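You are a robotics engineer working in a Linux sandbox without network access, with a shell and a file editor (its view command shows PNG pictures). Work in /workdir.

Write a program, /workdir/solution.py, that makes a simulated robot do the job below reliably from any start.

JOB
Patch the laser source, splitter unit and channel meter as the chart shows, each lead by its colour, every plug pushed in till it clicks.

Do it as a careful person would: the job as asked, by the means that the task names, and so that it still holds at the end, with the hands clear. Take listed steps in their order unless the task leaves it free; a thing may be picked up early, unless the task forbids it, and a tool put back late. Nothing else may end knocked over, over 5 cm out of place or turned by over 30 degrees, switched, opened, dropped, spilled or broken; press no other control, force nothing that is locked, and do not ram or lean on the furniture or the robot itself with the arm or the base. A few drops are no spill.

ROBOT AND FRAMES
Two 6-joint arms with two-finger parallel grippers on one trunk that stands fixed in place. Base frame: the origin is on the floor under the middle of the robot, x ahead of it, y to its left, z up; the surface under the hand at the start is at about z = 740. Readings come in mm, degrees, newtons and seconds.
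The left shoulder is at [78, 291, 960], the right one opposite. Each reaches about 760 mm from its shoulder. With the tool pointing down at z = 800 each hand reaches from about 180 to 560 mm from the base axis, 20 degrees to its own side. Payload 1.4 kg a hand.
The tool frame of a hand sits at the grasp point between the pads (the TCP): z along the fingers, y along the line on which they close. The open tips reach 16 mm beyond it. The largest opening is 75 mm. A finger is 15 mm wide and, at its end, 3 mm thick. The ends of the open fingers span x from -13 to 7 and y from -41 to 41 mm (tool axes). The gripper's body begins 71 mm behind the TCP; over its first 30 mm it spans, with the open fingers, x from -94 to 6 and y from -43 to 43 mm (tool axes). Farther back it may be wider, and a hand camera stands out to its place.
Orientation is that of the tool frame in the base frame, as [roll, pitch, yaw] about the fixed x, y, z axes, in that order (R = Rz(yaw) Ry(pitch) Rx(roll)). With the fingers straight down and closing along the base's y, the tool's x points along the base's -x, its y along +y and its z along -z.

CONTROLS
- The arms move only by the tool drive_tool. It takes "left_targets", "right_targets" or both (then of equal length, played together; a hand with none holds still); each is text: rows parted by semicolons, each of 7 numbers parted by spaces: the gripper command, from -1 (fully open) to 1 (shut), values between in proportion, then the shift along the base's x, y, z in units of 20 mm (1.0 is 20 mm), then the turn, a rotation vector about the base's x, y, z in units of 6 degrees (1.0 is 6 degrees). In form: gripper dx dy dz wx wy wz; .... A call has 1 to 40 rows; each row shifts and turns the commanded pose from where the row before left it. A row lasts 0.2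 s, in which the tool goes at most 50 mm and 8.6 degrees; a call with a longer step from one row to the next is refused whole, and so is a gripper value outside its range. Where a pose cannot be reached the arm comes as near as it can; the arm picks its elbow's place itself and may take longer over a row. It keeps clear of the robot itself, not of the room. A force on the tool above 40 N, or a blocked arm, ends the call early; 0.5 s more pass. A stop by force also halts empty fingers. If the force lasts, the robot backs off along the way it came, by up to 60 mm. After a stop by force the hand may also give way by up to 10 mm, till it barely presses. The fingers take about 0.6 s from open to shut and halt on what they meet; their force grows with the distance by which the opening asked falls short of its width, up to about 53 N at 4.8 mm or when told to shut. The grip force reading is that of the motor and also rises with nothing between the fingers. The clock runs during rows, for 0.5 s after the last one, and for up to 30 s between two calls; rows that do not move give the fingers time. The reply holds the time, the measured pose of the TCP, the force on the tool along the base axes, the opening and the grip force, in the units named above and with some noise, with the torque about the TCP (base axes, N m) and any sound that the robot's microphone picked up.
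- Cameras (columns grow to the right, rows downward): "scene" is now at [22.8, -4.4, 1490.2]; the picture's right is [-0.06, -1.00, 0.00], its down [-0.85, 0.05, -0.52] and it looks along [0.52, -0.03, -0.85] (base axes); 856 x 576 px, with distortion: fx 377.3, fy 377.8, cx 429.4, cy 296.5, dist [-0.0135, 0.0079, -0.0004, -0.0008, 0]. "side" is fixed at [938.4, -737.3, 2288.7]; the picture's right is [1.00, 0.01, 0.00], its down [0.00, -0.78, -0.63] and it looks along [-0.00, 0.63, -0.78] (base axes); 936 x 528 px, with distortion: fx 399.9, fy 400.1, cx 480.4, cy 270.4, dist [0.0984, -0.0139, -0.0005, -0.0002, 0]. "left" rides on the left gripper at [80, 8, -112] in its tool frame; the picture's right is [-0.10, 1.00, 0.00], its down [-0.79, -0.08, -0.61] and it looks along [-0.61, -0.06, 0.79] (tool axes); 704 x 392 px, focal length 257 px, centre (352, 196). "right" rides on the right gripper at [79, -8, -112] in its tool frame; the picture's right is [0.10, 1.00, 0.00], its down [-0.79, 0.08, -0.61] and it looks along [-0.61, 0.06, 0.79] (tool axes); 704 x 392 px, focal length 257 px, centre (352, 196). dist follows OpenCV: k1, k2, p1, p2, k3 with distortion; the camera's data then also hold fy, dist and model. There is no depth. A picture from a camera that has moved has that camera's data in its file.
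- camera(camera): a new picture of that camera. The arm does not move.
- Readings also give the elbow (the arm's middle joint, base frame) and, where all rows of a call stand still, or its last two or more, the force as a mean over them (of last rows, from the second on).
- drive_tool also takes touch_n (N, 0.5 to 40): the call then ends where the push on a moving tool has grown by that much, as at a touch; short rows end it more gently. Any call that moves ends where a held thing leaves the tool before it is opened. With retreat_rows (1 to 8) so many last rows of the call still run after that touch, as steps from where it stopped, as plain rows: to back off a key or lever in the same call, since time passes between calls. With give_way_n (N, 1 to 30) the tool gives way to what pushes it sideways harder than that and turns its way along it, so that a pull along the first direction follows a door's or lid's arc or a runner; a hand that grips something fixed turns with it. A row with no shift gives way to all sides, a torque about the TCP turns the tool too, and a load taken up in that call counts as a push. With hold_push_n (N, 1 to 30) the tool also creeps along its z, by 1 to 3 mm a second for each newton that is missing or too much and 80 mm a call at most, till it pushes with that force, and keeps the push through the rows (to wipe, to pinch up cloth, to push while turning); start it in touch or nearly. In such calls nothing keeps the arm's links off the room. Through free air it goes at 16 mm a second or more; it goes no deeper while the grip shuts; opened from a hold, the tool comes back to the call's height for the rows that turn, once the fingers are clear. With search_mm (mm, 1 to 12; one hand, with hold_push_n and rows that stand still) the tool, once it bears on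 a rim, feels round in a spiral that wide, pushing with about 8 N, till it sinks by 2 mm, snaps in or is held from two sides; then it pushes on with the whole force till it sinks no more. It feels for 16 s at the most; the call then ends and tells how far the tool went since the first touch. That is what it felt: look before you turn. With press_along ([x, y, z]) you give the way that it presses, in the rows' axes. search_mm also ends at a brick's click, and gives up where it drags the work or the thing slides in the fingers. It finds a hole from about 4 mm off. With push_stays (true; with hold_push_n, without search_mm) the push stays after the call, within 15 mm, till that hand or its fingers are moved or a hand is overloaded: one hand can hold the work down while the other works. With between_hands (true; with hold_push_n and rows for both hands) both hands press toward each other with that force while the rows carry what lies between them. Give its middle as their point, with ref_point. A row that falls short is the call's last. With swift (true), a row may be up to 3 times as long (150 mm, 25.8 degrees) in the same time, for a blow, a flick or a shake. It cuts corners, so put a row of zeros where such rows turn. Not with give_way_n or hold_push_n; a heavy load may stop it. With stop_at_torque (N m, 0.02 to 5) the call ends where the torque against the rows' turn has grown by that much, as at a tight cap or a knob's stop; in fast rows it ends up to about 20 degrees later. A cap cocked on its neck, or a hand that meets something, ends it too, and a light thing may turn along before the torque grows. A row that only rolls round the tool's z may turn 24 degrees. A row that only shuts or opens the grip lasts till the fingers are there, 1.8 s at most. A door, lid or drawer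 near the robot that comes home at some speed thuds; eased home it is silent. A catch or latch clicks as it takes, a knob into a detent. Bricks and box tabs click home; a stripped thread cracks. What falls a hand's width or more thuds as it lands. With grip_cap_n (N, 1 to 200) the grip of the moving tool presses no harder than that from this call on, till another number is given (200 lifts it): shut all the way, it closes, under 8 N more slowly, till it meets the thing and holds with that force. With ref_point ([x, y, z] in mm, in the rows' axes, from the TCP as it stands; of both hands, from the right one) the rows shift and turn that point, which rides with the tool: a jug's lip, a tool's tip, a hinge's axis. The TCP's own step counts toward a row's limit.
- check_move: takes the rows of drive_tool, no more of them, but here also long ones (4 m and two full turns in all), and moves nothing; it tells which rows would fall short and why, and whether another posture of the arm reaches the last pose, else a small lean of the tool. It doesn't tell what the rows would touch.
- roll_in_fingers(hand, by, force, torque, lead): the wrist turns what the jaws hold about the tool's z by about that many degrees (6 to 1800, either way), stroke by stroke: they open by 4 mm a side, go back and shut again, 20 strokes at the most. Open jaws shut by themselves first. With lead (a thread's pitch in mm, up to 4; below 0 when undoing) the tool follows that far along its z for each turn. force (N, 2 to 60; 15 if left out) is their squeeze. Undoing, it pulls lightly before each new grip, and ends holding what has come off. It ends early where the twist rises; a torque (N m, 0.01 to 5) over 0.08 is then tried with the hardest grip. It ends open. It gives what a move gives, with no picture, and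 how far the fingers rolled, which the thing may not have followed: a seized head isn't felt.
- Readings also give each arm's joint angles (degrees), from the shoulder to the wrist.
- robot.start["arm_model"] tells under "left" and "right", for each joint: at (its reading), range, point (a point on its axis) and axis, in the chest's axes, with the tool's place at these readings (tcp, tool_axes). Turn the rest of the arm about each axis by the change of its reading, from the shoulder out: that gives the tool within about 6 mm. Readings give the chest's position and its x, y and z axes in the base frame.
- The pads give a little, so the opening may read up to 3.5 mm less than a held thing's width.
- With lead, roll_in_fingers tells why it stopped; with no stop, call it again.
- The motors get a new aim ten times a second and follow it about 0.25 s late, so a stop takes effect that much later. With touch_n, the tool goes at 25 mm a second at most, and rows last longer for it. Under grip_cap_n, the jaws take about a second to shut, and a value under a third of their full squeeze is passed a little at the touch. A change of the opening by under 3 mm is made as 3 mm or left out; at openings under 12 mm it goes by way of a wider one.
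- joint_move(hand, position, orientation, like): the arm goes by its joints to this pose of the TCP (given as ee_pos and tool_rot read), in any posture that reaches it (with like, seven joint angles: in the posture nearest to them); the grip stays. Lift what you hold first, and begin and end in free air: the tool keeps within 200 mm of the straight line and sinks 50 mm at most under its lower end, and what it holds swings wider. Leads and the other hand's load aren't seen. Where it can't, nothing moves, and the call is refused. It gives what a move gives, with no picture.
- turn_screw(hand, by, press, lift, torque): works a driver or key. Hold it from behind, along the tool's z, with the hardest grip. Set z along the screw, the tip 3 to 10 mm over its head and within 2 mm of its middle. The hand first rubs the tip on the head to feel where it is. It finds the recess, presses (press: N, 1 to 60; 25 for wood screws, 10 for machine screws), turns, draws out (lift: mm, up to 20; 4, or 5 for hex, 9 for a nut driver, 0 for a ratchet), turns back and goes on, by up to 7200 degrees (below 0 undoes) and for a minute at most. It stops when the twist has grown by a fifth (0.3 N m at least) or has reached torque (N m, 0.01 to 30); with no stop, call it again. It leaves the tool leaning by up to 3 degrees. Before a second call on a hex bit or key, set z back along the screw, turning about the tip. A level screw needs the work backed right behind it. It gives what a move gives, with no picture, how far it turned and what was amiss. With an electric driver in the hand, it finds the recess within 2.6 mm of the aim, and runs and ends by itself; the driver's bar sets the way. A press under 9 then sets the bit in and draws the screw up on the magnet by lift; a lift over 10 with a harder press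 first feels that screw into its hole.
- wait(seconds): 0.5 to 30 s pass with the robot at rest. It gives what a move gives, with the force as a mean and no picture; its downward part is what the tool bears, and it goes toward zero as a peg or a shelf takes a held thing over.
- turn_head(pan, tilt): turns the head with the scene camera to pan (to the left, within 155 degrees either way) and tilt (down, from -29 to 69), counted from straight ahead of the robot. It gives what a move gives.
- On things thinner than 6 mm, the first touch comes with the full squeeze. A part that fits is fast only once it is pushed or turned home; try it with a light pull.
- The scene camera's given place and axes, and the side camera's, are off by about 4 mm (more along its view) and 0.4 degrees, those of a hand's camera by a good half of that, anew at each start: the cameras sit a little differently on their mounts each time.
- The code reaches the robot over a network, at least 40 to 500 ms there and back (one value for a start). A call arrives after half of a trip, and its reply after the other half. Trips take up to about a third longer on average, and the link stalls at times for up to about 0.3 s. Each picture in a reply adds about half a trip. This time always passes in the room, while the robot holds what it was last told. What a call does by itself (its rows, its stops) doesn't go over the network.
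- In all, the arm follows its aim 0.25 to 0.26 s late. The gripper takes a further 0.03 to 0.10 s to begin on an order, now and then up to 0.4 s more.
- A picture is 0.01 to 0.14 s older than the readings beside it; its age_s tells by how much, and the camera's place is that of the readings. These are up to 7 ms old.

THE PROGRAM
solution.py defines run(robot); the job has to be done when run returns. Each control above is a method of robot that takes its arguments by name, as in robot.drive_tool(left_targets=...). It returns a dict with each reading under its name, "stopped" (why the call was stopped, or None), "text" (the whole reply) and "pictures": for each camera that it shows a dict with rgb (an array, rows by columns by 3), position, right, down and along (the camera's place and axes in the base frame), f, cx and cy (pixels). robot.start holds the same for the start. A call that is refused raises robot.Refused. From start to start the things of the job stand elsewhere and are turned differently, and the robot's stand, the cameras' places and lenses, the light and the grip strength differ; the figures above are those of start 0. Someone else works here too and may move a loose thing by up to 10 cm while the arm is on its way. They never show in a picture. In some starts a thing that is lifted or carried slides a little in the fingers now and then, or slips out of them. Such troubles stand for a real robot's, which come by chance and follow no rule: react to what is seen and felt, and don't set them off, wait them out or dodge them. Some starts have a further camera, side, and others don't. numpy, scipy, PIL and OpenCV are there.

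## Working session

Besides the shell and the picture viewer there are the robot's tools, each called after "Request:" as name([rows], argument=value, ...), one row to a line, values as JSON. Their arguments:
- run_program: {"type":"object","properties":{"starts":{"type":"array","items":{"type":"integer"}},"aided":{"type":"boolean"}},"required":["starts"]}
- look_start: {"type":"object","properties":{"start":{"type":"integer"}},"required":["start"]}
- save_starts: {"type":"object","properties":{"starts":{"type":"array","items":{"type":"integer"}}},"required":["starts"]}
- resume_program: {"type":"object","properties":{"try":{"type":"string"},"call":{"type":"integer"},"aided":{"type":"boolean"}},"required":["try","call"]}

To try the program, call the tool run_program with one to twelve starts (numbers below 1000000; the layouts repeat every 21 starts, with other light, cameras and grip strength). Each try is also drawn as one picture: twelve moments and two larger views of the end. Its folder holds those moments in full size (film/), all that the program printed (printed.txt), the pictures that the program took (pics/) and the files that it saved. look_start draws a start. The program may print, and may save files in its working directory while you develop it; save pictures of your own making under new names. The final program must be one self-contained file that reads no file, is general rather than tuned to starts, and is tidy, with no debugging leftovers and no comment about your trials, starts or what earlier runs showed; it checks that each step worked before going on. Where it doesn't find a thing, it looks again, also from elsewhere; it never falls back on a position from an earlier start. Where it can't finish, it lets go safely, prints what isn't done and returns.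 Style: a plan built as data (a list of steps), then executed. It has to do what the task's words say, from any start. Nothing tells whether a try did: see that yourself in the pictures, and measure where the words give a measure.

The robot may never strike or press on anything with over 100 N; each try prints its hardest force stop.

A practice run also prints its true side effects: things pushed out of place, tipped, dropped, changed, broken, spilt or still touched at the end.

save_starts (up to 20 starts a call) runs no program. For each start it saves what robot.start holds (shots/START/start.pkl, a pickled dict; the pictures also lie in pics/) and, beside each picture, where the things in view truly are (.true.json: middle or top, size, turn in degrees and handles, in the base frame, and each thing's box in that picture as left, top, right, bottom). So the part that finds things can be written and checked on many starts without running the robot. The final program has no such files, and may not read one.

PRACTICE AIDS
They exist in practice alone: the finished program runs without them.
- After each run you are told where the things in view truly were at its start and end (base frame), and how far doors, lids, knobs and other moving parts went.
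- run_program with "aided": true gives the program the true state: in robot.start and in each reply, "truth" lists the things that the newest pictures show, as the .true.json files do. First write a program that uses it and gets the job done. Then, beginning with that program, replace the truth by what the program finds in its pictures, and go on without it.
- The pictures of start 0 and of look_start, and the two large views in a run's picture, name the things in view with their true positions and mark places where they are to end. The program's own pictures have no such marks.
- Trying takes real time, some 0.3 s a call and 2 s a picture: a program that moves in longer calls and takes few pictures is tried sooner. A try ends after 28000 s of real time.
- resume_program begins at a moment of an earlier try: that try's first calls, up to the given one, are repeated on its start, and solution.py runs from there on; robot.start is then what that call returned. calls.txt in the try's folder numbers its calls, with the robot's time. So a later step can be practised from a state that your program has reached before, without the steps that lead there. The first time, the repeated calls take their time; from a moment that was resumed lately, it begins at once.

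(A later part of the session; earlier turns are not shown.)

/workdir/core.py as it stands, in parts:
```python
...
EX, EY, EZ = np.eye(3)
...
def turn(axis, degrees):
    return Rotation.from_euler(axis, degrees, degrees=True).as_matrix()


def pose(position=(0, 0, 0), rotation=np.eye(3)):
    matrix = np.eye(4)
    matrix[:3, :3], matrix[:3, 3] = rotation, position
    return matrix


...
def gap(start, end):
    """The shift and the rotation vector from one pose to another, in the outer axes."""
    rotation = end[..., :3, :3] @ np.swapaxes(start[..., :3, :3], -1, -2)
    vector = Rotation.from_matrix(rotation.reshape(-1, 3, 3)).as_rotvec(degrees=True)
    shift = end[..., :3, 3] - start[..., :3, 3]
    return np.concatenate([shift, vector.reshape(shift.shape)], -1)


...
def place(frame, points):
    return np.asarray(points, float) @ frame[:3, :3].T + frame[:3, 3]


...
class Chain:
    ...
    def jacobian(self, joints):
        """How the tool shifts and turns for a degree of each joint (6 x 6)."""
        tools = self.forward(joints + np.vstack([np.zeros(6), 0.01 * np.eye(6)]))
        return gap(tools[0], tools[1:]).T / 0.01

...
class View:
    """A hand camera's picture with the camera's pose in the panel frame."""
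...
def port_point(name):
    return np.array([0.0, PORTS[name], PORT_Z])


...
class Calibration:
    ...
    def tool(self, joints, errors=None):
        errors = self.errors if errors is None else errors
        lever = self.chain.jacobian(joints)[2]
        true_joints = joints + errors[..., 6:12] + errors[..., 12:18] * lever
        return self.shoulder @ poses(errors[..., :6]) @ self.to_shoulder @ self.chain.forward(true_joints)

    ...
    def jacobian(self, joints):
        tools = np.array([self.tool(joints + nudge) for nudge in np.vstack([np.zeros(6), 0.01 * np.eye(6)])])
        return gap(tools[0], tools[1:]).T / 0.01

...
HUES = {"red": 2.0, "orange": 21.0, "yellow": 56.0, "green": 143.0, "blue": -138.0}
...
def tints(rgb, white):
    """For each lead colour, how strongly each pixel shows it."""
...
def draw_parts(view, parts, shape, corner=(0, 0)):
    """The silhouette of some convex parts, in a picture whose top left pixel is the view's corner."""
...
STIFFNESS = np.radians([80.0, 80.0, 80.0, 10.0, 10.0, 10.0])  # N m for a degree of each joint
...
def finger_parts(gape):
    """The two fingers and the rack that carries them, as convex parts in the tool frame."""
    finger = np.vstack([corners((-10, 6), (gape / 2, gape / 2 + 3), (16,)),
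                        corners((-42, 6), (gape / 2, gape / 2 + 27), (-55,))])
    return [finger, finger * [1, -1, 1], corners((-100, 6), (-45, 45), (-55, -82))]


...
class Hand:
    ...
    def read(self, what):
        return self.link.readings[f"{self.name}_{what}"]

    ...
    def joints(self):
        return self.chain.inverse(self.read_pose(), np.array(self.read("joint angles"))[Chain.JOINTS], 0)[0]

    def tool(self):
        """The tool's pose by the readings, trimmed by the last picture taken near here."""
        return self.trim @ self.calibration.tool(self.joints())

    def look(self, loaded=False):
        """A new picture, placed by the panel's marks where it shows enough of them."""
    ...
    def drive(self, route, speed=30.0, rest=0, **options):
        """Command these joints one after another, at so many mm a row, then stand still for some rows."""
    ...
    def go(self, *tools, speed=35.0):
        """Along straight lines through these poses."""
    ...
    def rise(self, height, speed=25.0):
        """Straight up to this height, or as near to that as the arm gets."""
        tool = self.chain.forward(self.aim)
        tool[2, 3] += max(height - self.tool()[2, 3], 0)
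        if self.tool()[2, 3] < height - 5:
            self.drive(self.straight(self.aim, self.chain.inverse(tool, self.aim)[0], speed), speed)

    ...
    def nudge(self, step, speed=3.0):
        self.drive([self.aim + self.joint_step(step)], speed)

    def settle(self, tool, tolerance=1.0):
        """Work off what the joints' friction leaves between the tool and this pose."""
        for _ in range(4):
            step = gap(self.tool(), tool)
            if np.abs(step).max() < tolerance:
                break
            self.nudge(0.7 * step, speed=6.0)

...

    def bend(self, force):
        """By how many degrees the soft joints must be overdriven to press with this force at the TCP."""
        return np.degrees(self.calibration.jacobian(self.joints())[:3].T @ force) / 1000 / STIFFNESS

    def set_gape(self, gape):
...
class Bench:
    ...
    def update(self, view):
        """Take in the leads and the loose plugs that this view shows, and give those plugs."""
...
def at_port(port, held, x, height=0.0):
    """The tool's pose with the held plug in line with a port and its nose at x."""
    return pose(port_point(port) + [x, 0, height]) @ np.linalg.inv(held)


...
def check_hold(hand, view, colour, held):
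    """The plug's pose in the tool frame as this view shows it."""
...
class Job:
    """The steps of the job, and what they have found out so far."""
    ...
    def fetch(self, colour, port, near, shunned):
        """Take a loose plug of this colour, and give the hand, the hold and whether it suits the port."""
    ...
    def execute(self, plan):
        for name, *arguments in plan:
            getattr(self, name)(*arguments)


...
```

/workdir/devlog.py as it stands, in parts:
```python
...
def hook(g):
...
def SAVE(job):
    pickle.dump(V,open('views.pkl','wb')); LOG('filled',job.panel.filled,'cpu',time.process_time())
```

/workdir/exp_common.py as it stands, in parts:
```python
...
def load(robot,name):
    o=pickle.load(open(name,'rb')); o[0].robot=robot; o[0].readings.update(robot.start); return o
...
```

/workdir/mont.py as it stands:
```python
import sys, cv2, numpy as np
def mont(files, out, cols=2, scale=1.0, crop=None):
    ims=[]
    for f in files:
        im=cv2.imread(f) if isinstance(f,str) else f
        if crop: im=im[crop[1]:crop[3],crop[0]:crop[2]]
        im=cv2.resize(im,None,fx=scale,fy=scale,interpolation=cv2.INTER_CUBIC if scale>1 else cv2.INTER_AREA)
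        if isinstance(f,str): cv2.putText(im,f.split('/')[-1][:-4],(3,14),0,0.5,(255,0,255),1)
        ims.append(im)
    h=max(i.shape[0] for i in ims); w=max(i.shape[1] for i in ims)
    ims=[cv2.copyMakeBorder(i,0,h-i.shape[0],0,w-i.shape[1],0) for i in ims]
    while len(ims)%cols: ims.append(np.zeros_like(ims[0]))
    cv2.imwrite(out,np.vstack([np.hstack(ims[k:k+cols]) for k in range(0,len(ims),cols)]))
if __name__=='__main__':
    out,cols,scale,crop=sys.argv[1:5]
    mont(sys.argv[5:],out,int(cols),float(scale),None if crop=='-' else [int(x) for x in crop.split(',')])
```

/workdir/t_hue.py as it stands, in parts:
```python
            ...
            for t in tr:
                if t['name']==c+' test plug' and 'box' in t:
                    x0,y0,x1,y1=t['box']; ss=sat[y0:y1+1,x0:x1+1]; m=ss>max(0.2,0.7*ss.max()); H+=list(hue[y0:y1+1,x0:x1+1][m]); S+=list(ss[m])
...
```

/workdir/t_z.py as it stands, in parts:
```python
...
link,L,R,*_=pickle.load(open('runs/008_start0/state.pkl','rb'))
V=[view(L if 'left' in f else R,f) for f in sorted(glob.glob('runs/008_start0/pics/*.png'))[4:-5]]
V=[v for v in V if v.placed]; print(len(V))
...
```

```bash
cd /workdir && cut -c1-190 runs/019_start0/dev.txt | head -150
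```

```text
[  17 p  8    17] cal left [524.39  71.88 739.19] 8 ['OUT', 'IN', '1', '2', '3', '4', 'A', 'B', 'C', 'D']
[  36 p 17    40] cal right [509.12  76.81 738.16] 8 ['OUT', 'IN', '1', '2', '3', '4', 'A', 'B', 'C', 'D']
[  45 p 21    52] [('A', [-19.0, -222.0]), ('D', [-84.0, -216.0]), ('C', [-125.0, -232.0]), ('OUT', [-145.0, 182.0]), ('IN', [-156.0, -327.0]), ('3', [-3.0, 285.0]), ('4', [-222.0, 75.0]), (
[  47 p 22    61]  fetch orange A [ -27.9  -210.27    5.08] -81 left Grip(tilt=35, skew=0, lean=0, along=-22.5) 0.1
[  50 p 23    64] TROUBLE A the orange plug is not where it was
[  55 p 24    69]  fetch orange A [ -19.57 -216.27    6.08] -81 left Grip(tilt=35, skew=0, lean=10, along=-22.5) 1.7
[  64 p 26    77]   touch 0.33 share 0.98 miss [ 1.51 -0.27  0.05] False
[  65 p 26    79]   opening 10.4
[  67 p 27    80]   hold 0.94 [ 5.72 -0.43 -2.88 -0.65 -0.59 -0.53] 10.4
[  70 p 28    86]   hold 0.89 [ 2.08 -0.1  -1.13  0.11  1.27  0.24] 10.4
[  76 p 29    90]   hold 0.84 [ 3.08  0.09 -0.24  0.35 -2.71  0.23] 10.2
[  85 p 31    98]   enter [-2.79 -0.    2.42] [-0.91  0.02  2.42]
[  86 p 31   100]   push 7 [3.41 0.35 2.87] 0
[  87 p 31   101]   push 9.5 [4.72 0.06 3.28] 0
[  88 p 31   102]   push 12 [5.96 0.25 3.29] 0
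[  89 p 31   104]   push 14 [ 7.59 -0.46  3.23] 0
[  90 p 31   106]   push 16 [ 9.92 -1.25  3.64] 0
[  91 p 31   108]   push 18 [10.48  0.42 -2.6 ] 0
[  92 p 31   111]    the left arm stopped: stopped in row 7 (left hand): the arm was blocked; the commanded pose is now the measured one
[  94 p 32   111] TROUBLE A the marks round port A do not show
[ 101 p 34   123]  fetch orange A [-118.81  267.22    5.42] 95 left Grip(tilt=30, skew=0, lean=0, along=-22.5) 0.4
[ 111 p 36   132]   touch 0.74 share 0.99 miss [ 2.19 -0.35  0.01] False
[ 116 p 37   136]   touch -0.34 share 0.94 miss [ 2.37 -3.24  0.06] False
[ 120 p 38   140]   touch -2.07 share 0.91 miss [ 0.52 -1.37  0.18] False
[ 121 p 38   141]   opening 10.2
[ 123 p 39   143]   hold 0.94 [ 7.43 -0.5  -3.44  0.34 -0.57 -0.28] 10.2
[ 126 p 40   149]   hold 0.85 [ 6.75 -0.07 -3.59 -0.09  0.96  0.1 ] 10.2
[ 132 p 41   154]   hold 0.74 [  0.11  -0.07   0.85   1.51 -10.35  -0.82] 10.2
[ 141 p 43   166]   enter [-6.96  0.96 12.79] [-6.95  1.02 12.79]
[ 147 p 43   178] TROUBLE A the left arm stopped: left hand out of reach, approached as far as the arm can: row 7 (row 7: the arm would meet the robot's body; short by 5.0 mm and 0.0 degrees
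[ 159 p 47   194] TROUBLE A the orange plug is not where it was
[ 164 p 49   201] TROUBLE A no hand can take the orange plug where it lies
[ 165 p 49   203] TROUBLE A no hand can take the orange plug where it lies
[ 168 p 50   208]  fetch green D [ -82.59 -217.11    4.5 ] -93 right Grip(tilt=35, skew=24, lean=0, along=-22.5) 2.1
[ 176 p 52   216]   touch 0.12 share 0.9 miss [-1.53  0.83 -0.  ] True
[ 177 p 52   218]   opening 10.2
[ 179 p 53   219]   hold 0.89 [ 3.93  0.81 -0.69  0.43 -0.71  0.3 ] 10.2
[ 182 p 54   224]   hold 0.82 [ 0.24  0.09 -0.16 -0.08 -0.3   0.18] 10.2
[ 186 p 55   228]   hold 0.82 [ 5.11  0.22 -1.22  0.66 -2.43 -0.12] 10.2
[ 195 p 57   235]   enter [-0.95  1.69 -1.49] [-0.89  1.7  -1.53]
[ 200 p 58   240]   hold 0.8 [ 3.06  0.14 -1.28 -0.08 -0.11 -0.01] 10.2
[ 209 p 60   248]   enter [-1.92  1.83 -1.28] [-1.62  1.92 -1.39]
[ 214 p 61   252]   hold 0.77 [ 2.99  0.14 -1.41  0.13  0.57  0.03] 10.2
[ 223 p 63   260]   enter [-1.63  1.72 -1.43] [-1.55  1.73 -1.39]
[ 229 p 64   265]   hold 0.77 [ 1.65  0.03 -0.71  0.54  0.61  0.  ] 10.2
[ 238 p 66   273]   enter [-2.11  2.28 -0.66] [-1.65  2.44 -1.01]
[ 243 p 67   278]   hold 0.78 [ 2.26  0.26 -0.74 -0.1  -1.35  0.15] 10.2
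[ 252 p 69   286]   enter [-1.46  1.74 -0.63] [-1.38  1.76 -0.68]
[ 256 p 70   289]   hold 0.8 [ 3.37  0.04 -1.37  0.11  0.33 -0.04] 10.2
[ 265 p 72   297]   enter [-2.26  0.76 -0.64] [-2.18  0.77 -0.68]
[ 267 p 72   300] TROUBLE D the green plug does not find the mouth of port D
[ 274 p 74   308]  fetch green D [   0.49 -271.87    4.71] -7 right Grip(tilt=35, skew=0, lean=0, along=-22.5) 0.1
[ 283 p 76   316]   touch 0.14 share 0.94 miss [-0.17 -0.71  0.  ] True
[ 284 p 76   318]   opening 10.4
[ 286 p 77   319]   hold 0.91 [-0.13  0.58 -1.16 -0.56  1.58  0.05] 10.4
[ 289 p 78   322]   hold 0.85 [-2.3  -0.12  0.16 -0.97  2.14  0.28] 10.2
[ 293 p 79   326]   hold 0.84 [-2.   -0.11  1.05 -0.76 -1.56  0.08] 10.2
[ 302 p 81   334]   enter [ 0.02  0.47 -0.58] [ 0.03  0.48 -0.58]
[ 306 p 82   337]   hold 0.92 [-0.04 -0.02  0.04 -0.57 -0.54 -0.18] 10.2
[ 315 p 84   345]   enter [-2.13  1.63 -0.17] [-2.06  1.66 -0.14]
[ 320 p 85   350]   hold 0.84 [-1.02 -0.06  0.32 -0.71  0.27  0.08] 10.2
[ 329 p 87   357]   enter [-1.54  1.96 -0.67] [-1.42  1.99 -0.65]
[ 335 p 88   363]   hold 0.89 [-0.7  -0.07  0.23 -0.02  0.03 -0.06] 10.2
[ 344 p 90   371]   enter [-1.86  1.66 -0.68] [-1.76  1.67 -0.6 ]
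[ 349 p 91   375]   hold 0.84 [-0.82 -0.02  0.23  0.05  0.27  0.19] 10.2
[ 358 p 93   383]   enter [-1.47  2.08  0.21] [-1.47  2.08  0.24]
[ 362 p 94   387]   hold 0.86 [-0.43 -0.05  0.12 -0.33 -0.06 -0.05] 10.2
[ 371 p 96   394]   enter [-1.84  1.84  0.21] [-1.82  1.84  0.27]
[ 373 p 96   397] TROUBLE D the green plug does not find the mouth of port D
[ 380 p 98   406]  fetch green D [  -5.31 -266.52    4.87] -2 right Grip(tilt=35, skew=0, lean=0, along=-22.5) 0.1
[ 389 p100   414]   touch -0.06 share 0.87 miss [0.39 0.31 0.  ] True
[ 390 p100   416]   opening 10.2
[ 392 p101   417]   hold 0.8 [ 0.83  0.68 -2.15 -0.18  5.61  0.32] 10.2
[ 395 p102   420]   hold 0.86 [ 0.29  0.32 -0.75  0.02  1.73  0.66] 10.2
[ 398 p103   423]   hold 0.85 [ 3.07 -0.   -0.03  0.08 -2.01 -0.16] 10.2
[ 407 p105   430]   enter [-1.09  0.99 -0.38] [-0.99  1.   -0.39]
[ 411 p106   434]   hold 0.87 [ 1.97  0.14 -0.63  0.22  0.68  0.16] 10.2
[ 420 p108   442]   enter [-1.41  1.92 -1.01] [-1.43  1.93 -1.03]
[ 425 p109   446]   hold 0.88 [ 2.68  0.12 -0.72  0.15 -0.01  0.06] 10.2
[ 434 p111   454]   enter [-1.75  2.2  -0.86] [-1.67  2.2  -0.79]
[ 438 p112   458]   hold 0.87 [ 1.95  0.16 -0.49  0.15  0.15  0.11] 10.2
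[ 447 p114   465]   enter [-1.81  2.44 -1.38] [-1.74  2.47 -1.37]
[ 452 p115   470]   hold 0.86 [ 2.67  0.06 -0.68 -0.1  -0.05  0.11] 10.2
[ 461 p117   477]   enter [-1.34  0.48  1.  ] [0.35 0.5  0.85]
[ 462 p117   479]   push 7 [ 5.05 -1.76  1.69] 0
[ 463 p117   481]   push 9.5 [ 6.45 -1.98  2.05] 0
[ 464 p117   482]   push 12 [ 7.06 -2.24  2.52] 0
[ 465 p117   484]   push 14 [ 8.73 -2.46  2.63] 0
[ 466 p117   487]   push 16 [ 9.39 -2.4   2.92] 0
[ 467 p117   489]    the right arm stopped: stopped in row 8 (right hand): the arm was blocked; the commanded pose is now the measured one
[ 469 p118   490]   seated False [4.14 0.49 0.56]
[ 475 p120   499]  fetch blue C [-122.38 -233.07    4.72] -80 right Grip(tilt=25, skew=0, lean=-10, along=-22.5) 8.8
[ 484 p122   507]   touch -2.11 share 0.99 miss [4.13 0.9  0.16] True
[ 490 p123   512]   touch -2.66 share 0.97 miss [-0.38  0.68 -0.  ] True
[ 491 p123   514]   opening 10.4
[ 493 p124   515]   hold 0.89 [ 4.37  0.47 -2.07  0.92  0.18  0.23] 10.4
[ 496 p125   520]   hold 0.72 [ 4.97  0.33  0.46  0.78 -9.03  0.1 ] 10.4
[ 499 p126   522]   hold 0.86 [ 4.61 -0.   -6.76 -1.57  5.86  0.15] 10.4
[ 508 p128   530]   enter [-3.97 -0.18 -1.47] [-3.95 -0.18 -1.41]
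[ 513 p129   535]   hold 0.85 [ 4.48  0.48 -2.54  0.59 -1.34  0.2 ] 10.2
[ 522 p131   542]   enter [0.65 0.46 1.25] [2.47 0.46 1.21]
[ 523 p131   544]   push 7 [ 6.53 -2.05  1.17] 0
[ 524 p131   546]   push 9.5 [ 7.02 -1.85  1.61] 0
[ 525 p131   548]   push 12 [ 7.75 -2.35  2.06] 0
[ 526 p131   550]   push 14 [ 8.8  -2.51  1.65] 0
[ 527 p131   552]    the right arm stopped: stopped in row 8 (right hand): the arm was blocked; the commanded pose is now the measured one
[ 529 p132   553]   seated False [2.91 0.4  0.33]
[ 536 p134   565]  fetch yellow OUT [-146.14  184.02    4.64] 89 left Grip(tilt=35, skew=0, lean=0, along=-22.5) 0.1
[ 544 p136   572]   touch 0.53 share 0.96 miss [-3.11  0.48  0.07] False
[ 552 p137   578]   touch 0.33 share 0.97 miss [ 1.2  -2.62  0.11] False
[ 553 p137   580]   opening 10.2
[ 555 p138   582]   hold 0.95 [-0.92 -0.37  0.27  0.3   0.66 -0.16] 10.2
[ 558 p139   587]   hold 0.91 [-3.44  0.36  1.7   0.76 -2.22  0.12] 10.2
[ 563 p140   592]   hold 0.88 [-2.11  0.    1.04  0.69 -0.89  0.02] 10.2
[ 572 p142   600]   enter [-0.91 -2.97 -0.07] [-0.83 -2.99 -0.06]
[ 576 p143   603]   hold 0.87 [-0.49  0.12  0.3   0.31 -0.63  0.27] 10.2
[ 585 p145   612]   enter [-1.62 -2.04 -0.93] [-1.59 -2.06 -0.91]
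[ 589 p146   615]   hold 0.9 [-1.26  0.16  0.46 -0.04  0.22  0.13] 10.2
[ 598 p148   623]   enter [-1.66 -0.36 -0.26] [-1.59 -0.38 -0.24]
[ 602 p149   627]   hold 0.87 [-0.7  -0.05  0.34  0.47 -0.42 -0.1 ] 10.2
[ 611 p151   635]   enter [-1.66 -1.61 -0.42] [-1.76 -1.58 -0.34]
[ 615 p152   639]   hold 0.85 [-0.18 -0.    0.07  0.06  0.03 -0.  ] 10.2
[ 624 p154   647]   enter [-1.29 -0.7  -1.17] [-1.4  -0.64 -0.96]
[ 629 p155   651]   hold 0.84 [-1.66  0.14  0.58 -0.1   0.7  -0.03] 10.2
[ 638 p157   659]   enter [-1.79 -1.12 -1.94] [-1.61 -1.22 -1.93]
[ 640 p157   662] TROUBLE OUT the yellow plug does not find the mouth of port OUT
[ 647 p159   671]  fetch yellow OUT [ -3.34 166.3    4.76] -3 left Grip(tilt=35, skew=0, lean=0, along=-22.5) 0.1
[ 656 p161   679]   touch 0.39 share 0.95 miss [ 4.09 -0.26  0.02] True
[ 661 p162   683]   touch -0.72 share 0.88 miss [-0.63 -0.28 -0.  ] True
[ 662 p162   685]   opening 10.4
[ 664 p163   687]   hold 0.86 [ 0.3  -0.13 -0.76  0.36  0.17  0.03] 10.2
[ 667 p164   690]   hold 0.92 [-0.26 -0.09  0.24 -0.65  0.08 -0.26] 10.2
[ 673 p165   696]   hold 0.95 [ 1.55  0.   -0.35 -0.   -0.65  0.07] 10.2
[ 682 p167   704]   enter [-2.5  -2.16 -1.58] [-2.5  -2.14 -1.58]
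[ 687 p168   708]   hold 0.89 [ 0.53  0.11 -0.2   0.77 -0.2   0.32] 10.2
[ 696 p170   716]   enter [-1.5  -1.46 -1.8 ] [-1.26 -1.51 -1.42]
[ 701 p171   721]   hold 0.89 [ 0.84  0.08 -0.32  0.6  -0.42  0.13] 10.2
[ 710 p173   729]   enter [-1.65 -1.99 -0.64] [-1.8  -1.91 -0.72]
[ 714 p174   732]   hold 0.91 [ 1.63 -0.2  -0.54 -0.72 -0.45 -0.11] 10.2
[ 723 p176   740]   enter [0.86 0.03 1.03] [1.51 0.05 1.06]
[ 724 p176   742]   push 7 [2.96 3.21 1.87] 0
[ 725 p176   744]   push 9.5 [3.85 3.16 2.52] 0
[ 726 p176   745]   push 12 [4.96 3.11 2.48] 0
[ 727 p176   747]   push 14 [7.82 3.21 2.06] 0
[ 728 p176   750]   push 16 [8.78 3.09 1.67] 0
[ 729 p176   752]   push 18 [9.57 3.1  1.31] 0
[ 730 p176   754]    the left arm stopped: stopped in row 8 (left hand): the arm was blocked; the commanded pose is now the measured one
[ 732 p177   755]   seated False [ 4.32 -0.02 -1.32]
[ 738 p179   764] TROUBLE IN the yellow plug is not where it was
[ 750 p183   785]  fetch yellow IN [-154.68 -242.06    4.73] -94 left Grip(tilt=35, skew=0, lean=0, along=-22.5) 0.1
```

View /workdir/runs/019_start0/film.png

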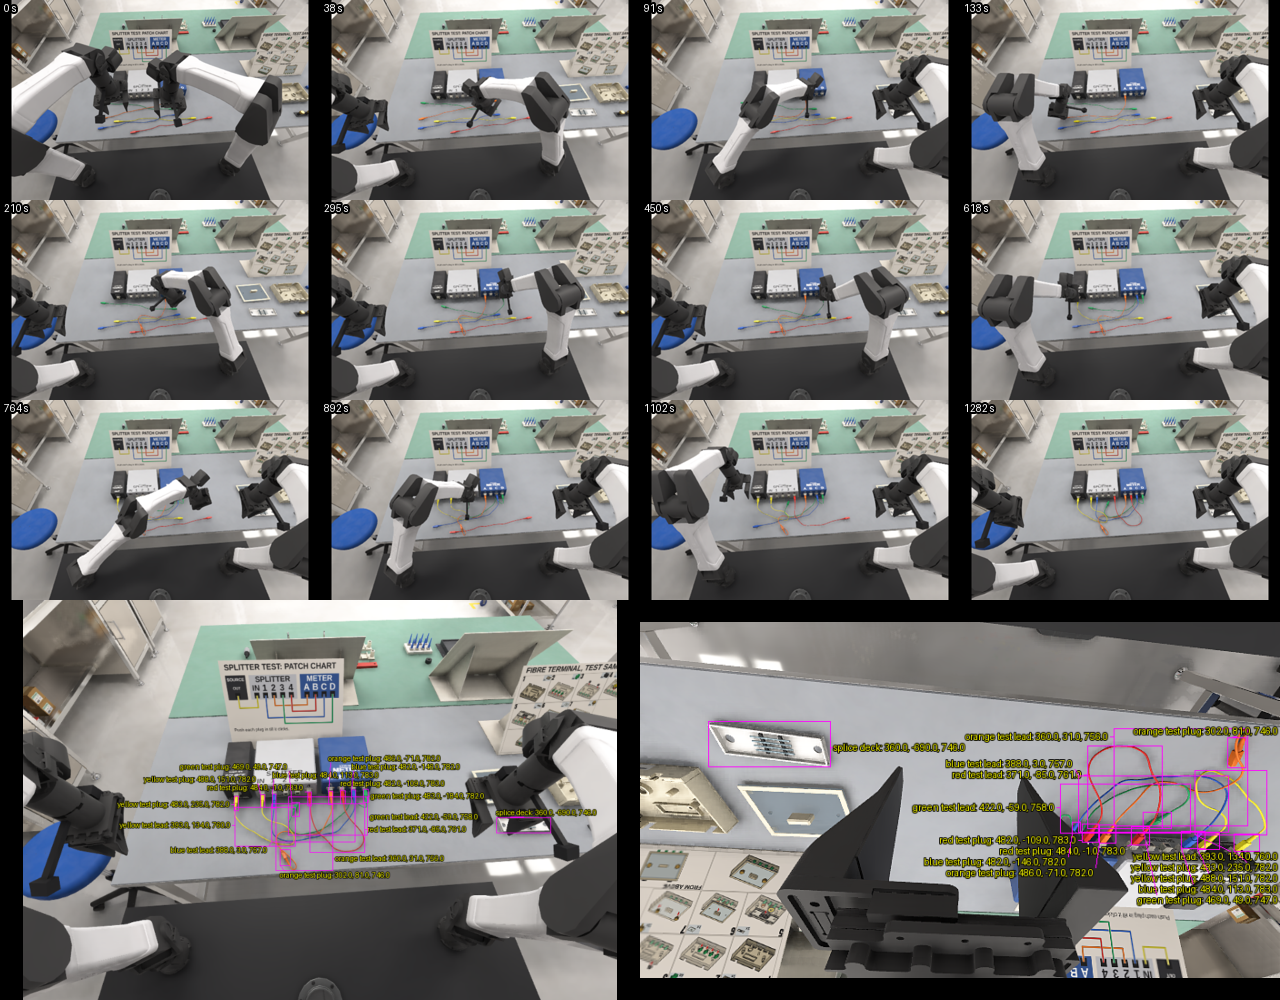

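```bash
cd /workdir && cut -c1-150 runs/019_start0/dev.txt | sed -n '150,400p' | grep -v "hold\|opening\|touch" ; ls runs/019_start0/pics | head -5; ls runs/019_start0/pics | wc -l
```

```text
[ 750 p183   785]  fetch yellow IN [-154.68 -242.06    4.73] -94 left Grip(tilt=35, skew=0, lean=0, along=-22.5) 0.1
[ 777 p190   812]   enter [ 1.18 -0.02  0.44] [ 3.17 -0.01  0.47]
[ 778 p190   814]   push 7 [ 8.76 -0.18  1.15] 0
[ 779 p190   815]   push 9.5 [ 9.97 -0.17  1.63] 0
[ 780 p190   817]   push 12 [10.89 -0.05  2.01] 0
[ 781 p190   819]   push 14 [15.31 -0.07  1.78] 1
[ 783 p191   821]   seated True [10.57  0.    0.11]
[ 789 p193   830]  fetch green 3 [-52.43 100.92   4.72] 76 left Grip(tilt=0, skew=180, lean=0, along=-42) 20.6
[ 801 p196   842]   move to [-184.41  -51.      4.9 ] 30.0
[ 813 p197   861]  fetch green 3 [-169.44  -49.47    5.03] 32 left Grip(tilt=35, skew=0, lean=0, along=-22.5) 0.1
[ 841 p204   889]   enter [-2.36 -1.87 -0.2 ] [-2.33 -1.83 -0.51]
[ 854 p207   900]   enter [-1.64 -2.39  0.94] [-1.66 -2.41  0.99]
[ 867 p210   911]   enter [-1.68 -2.34  2.16] [-1.64 -2.52  1.68]
[ 880 p213   922]   enter [-1.61 -2.5   0.86] [-1.58 -2.49  0.75]
[ 894 p216   934]   enter [-1.62 -2.64 -0.74] [-1.64 -2.66 -0.73]
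[ 908 p219   946]   enter [-1.66 -1.86  0.3 ] [-1.64 -1.85  0.31]
[ 910 p219   949] TROUBLE 3 the green plug does not find the mouth of port 3
[ 917 p221   958] TROUBLE 3 the green plug is not where it was
[ 922 p223   965] TROUBLE 3 the green plug is not where it was
[ 927 p225   973] TROUBLE 3 the green plug is not where it was
[ 932 p227   980] TROUBLE 3 the green plug is not where it was
[ 937 p228   990]  fetch red 4 [-223.66   81.6     5.  ] 92 right Grip(tilt=35, skew=0, lean=0, along=-22.5) 0.1
[ 963 p235  1017]   enter [ 1.35  0.25 -0.15] [ 1.37  0.25 -0.16]
[ 977 p238  1030]   enter [-1.63 -0.02  1.06] [-0.97 -0.01  1.05]
[ 978 p238  1031]   push 7 [ 5.39 -2.18  1.49] 0
[ 979 p238  1033]   push 9.5 [ 6.29 -2.39  1.7 ] 0
[ 980 p238  1034]   push 12 [ 7.11 -2.93  1.75] 0
[ 981 p238  1036]   push 14 [ 9.07 -3.13  1.82] 0
[ 982 p238  1038]   push 16 [10.03 -3.32  2.12] 0
[ 983 p238  1040]   push 18 [11.24 -4.13  2.06] 0
[ 984 p238  1042]    the right arm stopped: stopped in row 7 (right hand): the arm was blocked; the commanded pose is now the measured one
[ 986 p239  1043]   seated False [ 3.91 -0.    0.81]
[ 992 p241  1050] TROUBLE 2 the orange plug is not where it was
[1000 p244  1061] TROUBLE 2 the orange plug is not where it was
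[1007 p247  1071] TROUBLE 2 the orange plug is not where it was
[1014 p250  1081] TROUBLE 2 the orange plug is not where it was
[1020 p252  1094] TROUBLE 2 the orange plug is not where it was
[1027 p255  1108] TROUBLE 2 the orange plug is not where it was
[1032 p256  1119]  fetch blue 1 [-182.01  185.41    4.79] 99 right Grip(tilt=35, skew=0, lean=0, along=-22.5) 0.1
[1062 p263  1150]   enter [-0.48 -1.12 -1.08] [-0.54 -1.1  -1.16]
[1076 p266  1163]   enter [-1.48  2.4  -0.09] [-1.45  2.36 -0.5 ]
[1090 p269  1175]   enter [-1.6   2.72  0.32] [-1.57  2.69  0.33]
[1106 p272  1190]   enter [0.66 0.24 0.88] [2.78 0.23 0.8 ]
[1107 p272  1192]   push 7 [ 8.2  -2.54  0.96] 0
[1108 p272  1193]   push 9.5 [ 9.71 -3.21  1.1 ] 0
[1109 p272  1195]   push 12 [10.95 -3.67  1.25] 0
[1110 p272  1197]   push 14 [10.91 -5.49  1.4 ] 0
[1111 p272  1198]    the right arm stopped: right hand out of reach, approached as far as the arm can: row 2 (row 2: the arm is stretched; short by 1.
[1112 p272  1199] TROUBLE 1 the right arm stopped: stopped in row 1 (right hand): the arm was blocked; the commanded pose is now the measured one
[1126 p277  1217] TROUBLE 1 no hand can take the blue plug where it lies
[1127 p277  1219] TROUBLE 1 no hand can take the blue plug where it lies
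[1128 p277  1221] TROUBLE 1 no hand can take the blue plug where it lies
[1129 p277  1223] TROUBLE 1 no hand can take the blue plug where it lies
[1130 p277  1225] TROUBLE 1 no hand can take the blue plug where it lies
[1134 p278  1234]  fetch red B [-158.36 -411.94    5.03] -83 right Grip(tilt=35, skew=0, lean=0, along=-22.5) 0.1
[1161 p285  1261]   enter [1.48 0.45 0.18] [2.45 0.44 0.17]
[1162 p285  1263]   push 7 [ 7.33 -0.71  1.15] 0
[1163 p285  1264]   push 9.5 [ 8.05 -0.86  1.6 ] 0
[1164 p285  1265]   push 12 [ 8.95 -1.01  2.  ] 0
[1165 p285  1267]   push 14 [ 9.67 -1.24  1.91] 0
[1166 p285  1270]   push 16 [10.51 -1.37  1.98] 0
[1167 p285  1272]    the right arm stopped: stopped in row 8 (right hand): the arm was blocked; the commanded pose is now the measured one
[1169 p286  1273]   seated False [ 4.98  0.46 -0.15]
[1175 p287  1282] filled {'D': 'green', 'C': 'blue', 'OUT': 'yellow', 'IN': 'yellow', '4': 'red', 'B': 'red'} cpu 65.9
000_left.json
000_left.png
000_right.json
000_right.png
000_scene.json
582
```

```bash
cd /workdir && ls runs/019_start0/pics | sed -n '8,16p'; python3 - <<'EOF'
import pickle,numpy as np
V=pickle.load(open('runs/019_start0/views.pkl','rb'))
print(''.join(('P' if v['placed'] else '.')+('|' if v['n']%10==0 else '') for v in V))
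EOF
sed -n '186,198p' runs/019_start0/calls.txt | cut -c1-200
python3 mont.py v/a.png 2 1 - $(for n in 029 030 031 032 055 057; do ls runs/019_start0/pics/${n}_*.png; done)
```

```text
000_side.png
003_left.json
003_left.png
006_left.json
006_left.png
008_left.json
008_left.png
010_left.json
010_left.png
.PPPPPPP..|PPPPPPPPPP|P.P.P.PPPP|P.P......P|PPPPPPPPPP|PPPPPPPPPP|PPPPPPPPPP|PPPPPPPPPP|PPPPPPPPPP|PPPPPPPPPP|PPPPPPPPPP|PPPPPPPPPP|PPPPPPPPPP|PPP.....PP|PPPPPPPPPP|PPPPPPPPPP|PPPPPPPPPP|PPPPPPPP.P|PP....PPPP|PP....PPPP|PPPPPPPPPP|PPPPPPPPPP|PPPPPPP...|.PPPPPPPPP|PPPPPPPPPP|P.PPP....P|PPPPPPPPPP|PPPPPPP...|.PPPPPP
186 227.8 s camera
187 228.8 s drive_tool
188 229.6 s drive_tool
189 230.4 s drive_tool
190 231.2 s drive_tool
191 232.0 s drive_tool
192 233.6 s drive_tool
193 233.7 s camera
194 235.3 s drive_tool
195 235.4 s camera
196 237.3 s drive_tool
197 238.3 s drive_tool
198 239.1 s drive_toolls: cannot access 'runs/019_start0/pics/029_*.png': No such file or directory
ls: cannot access 'runs/019_start0/pics/030_*.png': No such file or directory
ls: cannot access 'runs/019_start0/pics/032_*.png': No such file or directory
ls: cannot access 'runs/019_start0/pics/055_*.png': No such file or directory
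ls: cannot access 'runs/019_start0/pics/057_*.png': No such file or directory
```

View /workdir/v/a.png

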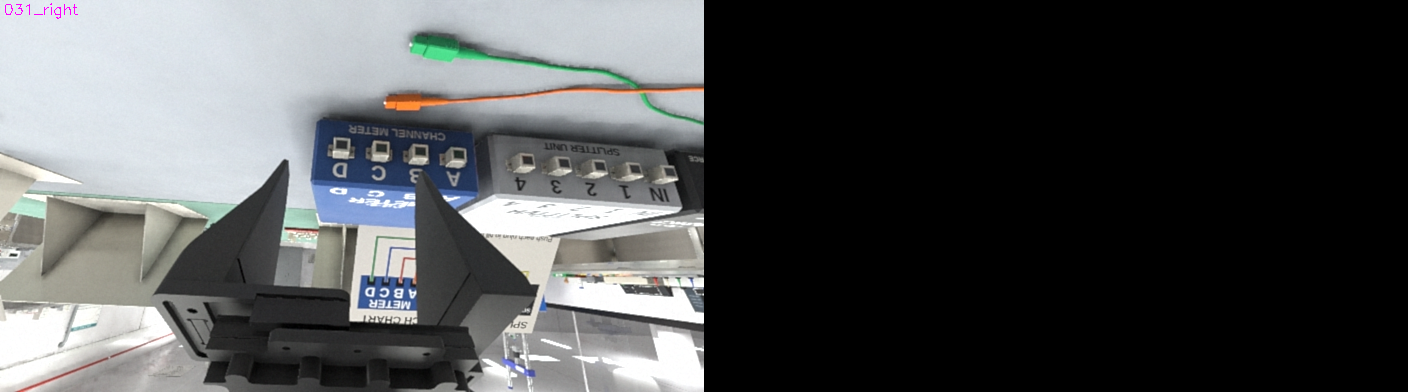

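```bash
cd /workdir && cat > off.py <<'EOF'
import pickle,json,glob,os,sys
from core import *
import core
core.LOG=lambda *a:None
from mont import mont
np.set_printoptions(precision=2,suppress=True,linewidth=200)
def pic(fn):
    p=json.load(open(fn[:-4]+'.json')); p['rgb']=cv2.imread(fn)[:,:,::-1].copy(); return p
def folder(run): return glob.glob(f'/workdir/runs/{run}*')[0] if not os.path.isdir(run) else run
def files(run): return [f for f in sorted(glob.glob(folder(run)+'/pics/*.png'),key=lambda f:int(os.path.basename(f).split('_')[0])) if not os.path.basename(f).startswith('000')]
def records(run): return pickle.load(open(folder(run)+'/views.pkl','rb'))
def view(run,n,R=None):
    r=(R or records(run))[n-1]; v=View(pic(files(run)[n-1]),r['camera'],r['joints']); v.tool=r['tool']; v.placed=r['placed']; v.rec=r
    if r['white'] is not None: v.tints=tints(v.rgb,r['white'])
    parts=[place(v.tool,p) for p in finger_parts(r['opening'])]
    v.hidden=cv2.dilate(draw_parts(v,parts,v.grey.shape),np.ones((9,9)))>0
    return v
def truth_plugs(n,O):
    seen={}
    for f in glob.glob(f'shots/{n}/pics/*.true.json'):
        for t in json.load(open(f))['things']:
            if t['name'].endswith('test plug'): seen[tuple(t['centre'])]=(t['name'].split()[0],pose(np.array(t['centre'])-O+turn('z',t['yaw']+90)@[26.55,0,0],turn('z',t['yaw']+90)))
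    return list(seen.values())
def show(run,ns,cols=2,scale=1.0,crop=None,out='v/a.png'):
    F=files(run); ims=[]
    for n in ns:
        im=cv2.imread(F[n-1])
        if crop: im=im[crop[1]:crop[3],crop[0]:crop[2]]
        im=cv2.resize(im[::-1,::-1],None,fx=scale,fy=scale,interpolation=cv2.INTER_CUBIC if scale>1 else cv2.INTER_AREA)
        cv2.putText(im,f'p{n}',(3,16),0,0.6,(255,0,255),2); ims.append(im)
    mont(ims,out,cols)
if __name__=='__main__':
    a=sys.argv
    show(a[1],[int(x) for x in a[2].split(',')],int(a[3]) if len(a)>3 else 2,float(a[4]) if len(a)>4 else 1,[int(x) for x in a[5].split(',')] if len(a)>5 else None)
EOF
python3 off.py 019 29,31,32,41,55,57,118,132,191 3 1.5 190,40,490,270
```

```text
(no output)
```

View /workdir/v/a.png

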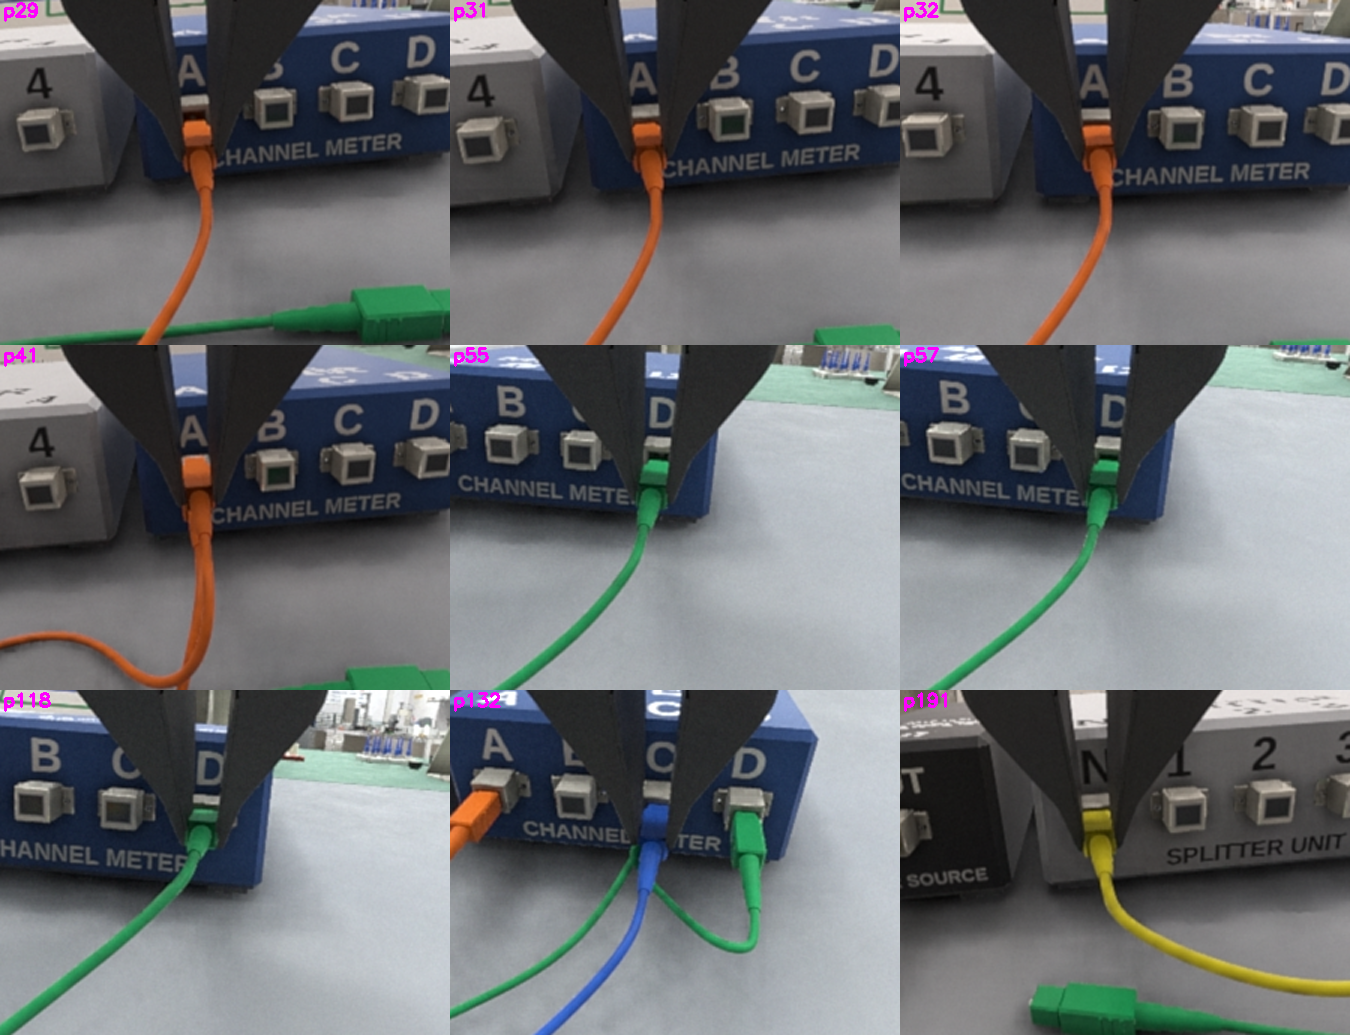

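```bash
cd /workdir && cat > exp_common.py <<'EOF'
import sys; sys.path.insert(0,'/workdir')
import core, devlog, pickle
from core import *
P=core.LOG=devlog.LOG
devlog.hook(vars(core))
def save(job,*objs,name='state.pkl'):
    link=job.link; r=link.robot; link.robot=None; rd=link.readings; link.readings={k:v for k,v in rd.items() if k!='pictures'}
    pickle.dump((job,)+objs,open(name,'wb')); link.robot=r; link.readings=rd
def load(robot,name):
    o=pickle.load(open(name,'rb')); o[0].link.robot=robot; o[0].link.readings.update(robot.start); return o
def things(r):
    t=r.get('truth',[]); return t.get('things',[]) if isinstance(t,dict) else t
def truth(job,colour):
    return [(t['centre'],t['yaw'],t['tilt']) for t in things(job.link.readings) if t['name']==colour+' test plug' and t['centre'][2]>760]
EOF
cat > solution.py <<'EOF'
import sys; sys.path.insert(0,'/workdir')
from exp_common import *
def run(robot):
    job=Job(robot)
    job.execute([("calibrate", "left"), ("read_chart",), ("calibrate", "right"), ("survey", HUES)])
    H=[]
    def ch(hand,view,colour,held): H.append(held); check_hold(hand,view,colour,held); return held
    core.check_hold=ch
    h,held,ok=job.fetch('red','B',pose((-158,-420,5)),[])
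    h.rise(100); h.go(at_port('B',held,-70,50),at_port('B',held,-14,45),at_port('B',held,-14))
    check_hold(h,h.look(),'red',held); P(truth(job,'red'),h.tool()@held)
    save(job,held); devlog.SAVE(job)
EOF
```

```text
(no output)
```

Request:
run_program(starts=[0], aided=true)

```text
start 0: the program ran to its end; ended at 74 s after 63 calls; force stops 0; side effects: ps red lead b is still touched; picture: runs/020_start0/film.png
truly, at the start (base frame, mm): red test lead middle [316.0, -101.0, 742.0]; red test plug middle [286.0, 126.0, 745.0], turned 7.0 degrees; red test plug middle [345.0, -327.0, 745.0], turned -173.0 degrees; yellow test lead middle [359.0, 3.0, 742.0]; yellow test plug middle [360.0, 231.0, 745.0], turned -1.0 degrees; yellow test plug middle [350.0, -225.0, 745.0], turned 179.0 degrees; blue test lead middle [351.0, 94.0, 743.0]; blue test plug middle [324.0, 320.0, 745.0], turned 7.0 degrees; blue test plug middle [381.0, -130.0, 745.0], turned -180.0 degrees; green test lead middle [462.0, 110.0, 742.0]; green test plug middle [499.0, 335.0, 745.0], turned -9.0 degrees; green test plug middle [425.0, -115.0, 745.0], turned 176.0 degrees; orange test lead middle [435.0, 103.0, 743.0]; orange test plug middle [386.0, 327.0, 745.0], turned 12.0 degrees; orange test plug middle [482.0, -121.0, 745.0], turned -170.0 degrees
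truly, at the end (base frame, mm): red test lead middle [333.0, -77.0, 751.0]; red test plug middle [288.0, 114.0, 745.0], turned 6.0 degrees; red test plug middle [462.0, -109.0, 785.0], turned -90.0 degrees; yellow test lead middle [359.0, 3.0, 742.0]; yellow test plug middle [360.0, 231.0, 745.0], turned -1.0 degrees; yellow test plug middle [350.0, -225.0, 745.0], turned 179.0 degrees; blue test lead middle [351.0, 94.0, 743.0]; blue test plug middle [324.0, 320.0, 745.0], turned 7.0 degrees; blue test plug middle [381.0, -130.0, 745.0], turned -180.0 degrees; green test lead middle [462.0, 110.0, 742.0]; green test plug middle [499.0, 335.0, 745.0], turned -9.0 degrees; green test plug middle [425.0, -115.0, 745.0], turned 176.0 degrees; orange test lead middle [435.0, 103.0, 743.0]; orange test plug middle [386.0, 327.0, 745.0], turned 12.0 degrees; orange test plug middle [482.0, -121.0, 745.0], turned -170.0 degrees; patch chart middle [841.0, 68.0, 873.0], turned -92.0 degrees
```

```bash
cd /workdir && cat runs/020_start0/dev.txt; tail -2 runs/020_start0/calls.txt
```

```text
[  17 p  8    17] cal left [524.36  70.9  738.33] 8 ['OUT', 'IN', '1', '2', '3', '4', 'A', 'B', 'C', 'D']
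[  36 p 17    40] cal right [509.28  77.52 737.89] 8 ['OUT', 'IN', '1', '2', '3', '4', 'A', 'B', 'C', 'D']
[  48 p 22    58]  fetch red B [-156.07 -430.85    4.78] -83 right Grip(tilt=35, skew=0, lean=0, along=-22.5) 0.1
[  57 p 24    65]   touch -0.77 share 0.98 miss [-0.86  0.41  0.04] False
[  58 p 24    67]   opening 10.2
[  60 p 25    68]   hold 0.91 [ 2.41  0.76 -0.69  0.08 -0.73  0.07] 10.2
[  63 p 26    74]   hold 0.84 [-1.32  0.28  0.95 -0.68 -2.77 -0.09] 10.2
[  63 p 26    74] [([462.0, -109.0, 785.0], -90.0, 90)] [[   1.     -0.     -0.    -15.64]
 [   0.      1.     -0.   -184.4 ]
 [   0.      0.      1.     44.68]
 [   0.      0.      0.      1.  ]]
[  63 p 26    74] filled {} cpu 4.81
62 74.2 s drive_tool
63 74.2 s camera
```

```bash
cd /workdir && python3 - <<'EOF'
def sub(fn,a,b):
    s=open(fn).read(); assert s.count(a)==1,(fn,a,s.count(a)); open(fn,'w').write(s.replace(a,b))
sub('src/c_hand.py','''    def bend(self, force):
        """By how many degrees the soft joints must be overdriven to press with this force at the TCP."""
        return np.degrees(self.calibration.jacobian(self.joints())[:3].T @ force) / 1000 / STIFFNESS
''','''    def bend(self, force, point):
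        """By how many degrees the soft joints must be overdriven to press with this force at this point."""
        load = np.concatenate([np.degrees(force), np.cross(point - self.tool()[:3, 3], force)])
        return self.calibration.jacobian(self.joints()).T @ load / 1000 / STIFFNESS
''')
EOF
cat src/*.py > core.py
cat > solution.py <<'EOF'
import sys; sys.path.insert(0,'/workdir')
from exp_common import *
def run(robot):
    job,held=load(robot,'/workdir/runs/020_start0/state.pkl'); h=job.hands['right']; port='B'; pp=pose(port_point(port))
    rd=lambda:gap(pp,h.tool()@held)
    def cam(loaded=True): return gap(pp,h.look(loaded).tool@held)
    def T(x,pitch=0,yaw=0): return pose(port_point(port)+[x,0,0],turn('z',yaw)@turn('y',pitch))@np.linalg.inv(held)
    def pu(base,F,dz=0): h.drive([base+h.bend(F*EX,port_point(port)+[0,0,dz])],speed=6)
    for pitch,yaw,dz in ((0,0,0),(0,0,12),(0,0,-12),(3,0,0),(-3,0,0),(0,3,0),(0,-3,0)):
      for attempt in range(3):
        h.trim=np.eye(4); h.settle(T(-12,pitch,yaw),1.5); c=cam(False); P('==',pitch,yaw,dz,'cam',c)
        for x in (-8,-5,-3,-1.5,0):
            h.nudge(gap(h.tool(),T(x,pitch,yaw))*[1,.5,.5,.5,.5,.5]); r=rd()
            if x in(-5,-3,0): P('   x',x,'rd',r,'cam',cam(x==0))
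        base=h.aim; xs=[]
        for F in (2.5,5.5,8,10):
            pu(base,F,dz); c=cam(); xs.append(c[0]); P('   F',F,'rd',rd(),'cam',c,truth(job,'red'),h.read('ft_force'),h.read('moment'))
            if F==5.5 and xs[1]<xs[0]+.5: break
        h.drive([base],speed=8)
        for F in (-2,-4,-6,-8,-10):
            if rd()[0]<-2: break
            pu(base,F)
        h.aim=h.joints(); h.go(T(-25),T(-12,pitch,yaw))
        if len(xs)>2: break
EOF
```

```text
(no output)
```

Request:
resume_program(try="020_start0", call=63, aided=true)

```text
start 0: the program ran to its end; ended at 255 s after 213 calls; force stops 0; side effects: ps red lead b is still touched; picture: runs/021_start0/film.png
truly, at the start (base frame, mm): red test lead middle [316.0, -101.0, 742.0]; red test plug middle [286.0, 126.0, 745.0], turned 7.0 degrees; red test plug middle [345.0, -327.0, 745.0], turned -173.0 degrees; yellow test lead middle [359.0, 3.0, 742.0]; yellow test plug middle [360.0, 231.0, 745.0], turned -1.0 degrees; yellow test plug middle [350.0, -225.0, 745.0], turned 179.0 degrees; blue test lead middle [351.0, 94.0, 743.0]; blue test plug middle [324.0, 320.0, 745.0], turned 7.0 degrees; blue test plug middle [381.0, -130.0, 745.0], turned -180.0 degrees; green test lead middle [462.0, 110.0, 742.0]; green test plug middle [499.0, 335.0, 745.0], turned -9.0 degrees; green test plug middle [425.0, -115.0, 745.0], turned 176.0 degrees; orange test lead middle [435.0, 103.0, 743.0]; orange test plug middle [386.0, 327.0, 745.0], turned 12.0 degrees; orange test plug middle [482.0, -121.0, 745.0], turned -170.0 degrees
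truly, at the end (base frame, mm): red test lead middle [317.0, -73.0, 750.0]; red test plug middle [288.0, 114.0, 745.0], turned 7.0 degrees; red test plug middle [458.0, -108.0, 781.0], turned -92.0 degrees; yellow test lead middle [359.0, 3.0, 742.0]; yellow test plug middle [360.0, 231.0, 745.0], turned -1.0 degrees; yellow test plug middle [350.0, -225.0, 745.0], turned 179.0 degrees; blue test lead middle [351.0, 94.0, 743.0]; blue test plug middle [324.0, 320.0, 745.0], turned 7.0 degrees; blue test plug middle [381.0, -130.0, 745.0], turned -180.0 degrees; green test lead middle [462.0, 110.0, 742.0]; green test plug middle [499.0, 335.0, 745.0], turned -9.0 degrees; green test plug middle [423.0, -115.0, 745.0], turned 176.0 degrees; orange test lead middle [435.0, 103.0, 743.0]; orange test plug middle [386.0, 327.0, 745.0], turned 12.0 degrees; orange test plug middle [482.0, -121.0, 745.0], turned -170.0 degrees; patch chart middle [841.0, 68.0, 873.0], turned -92.0 degrees
```

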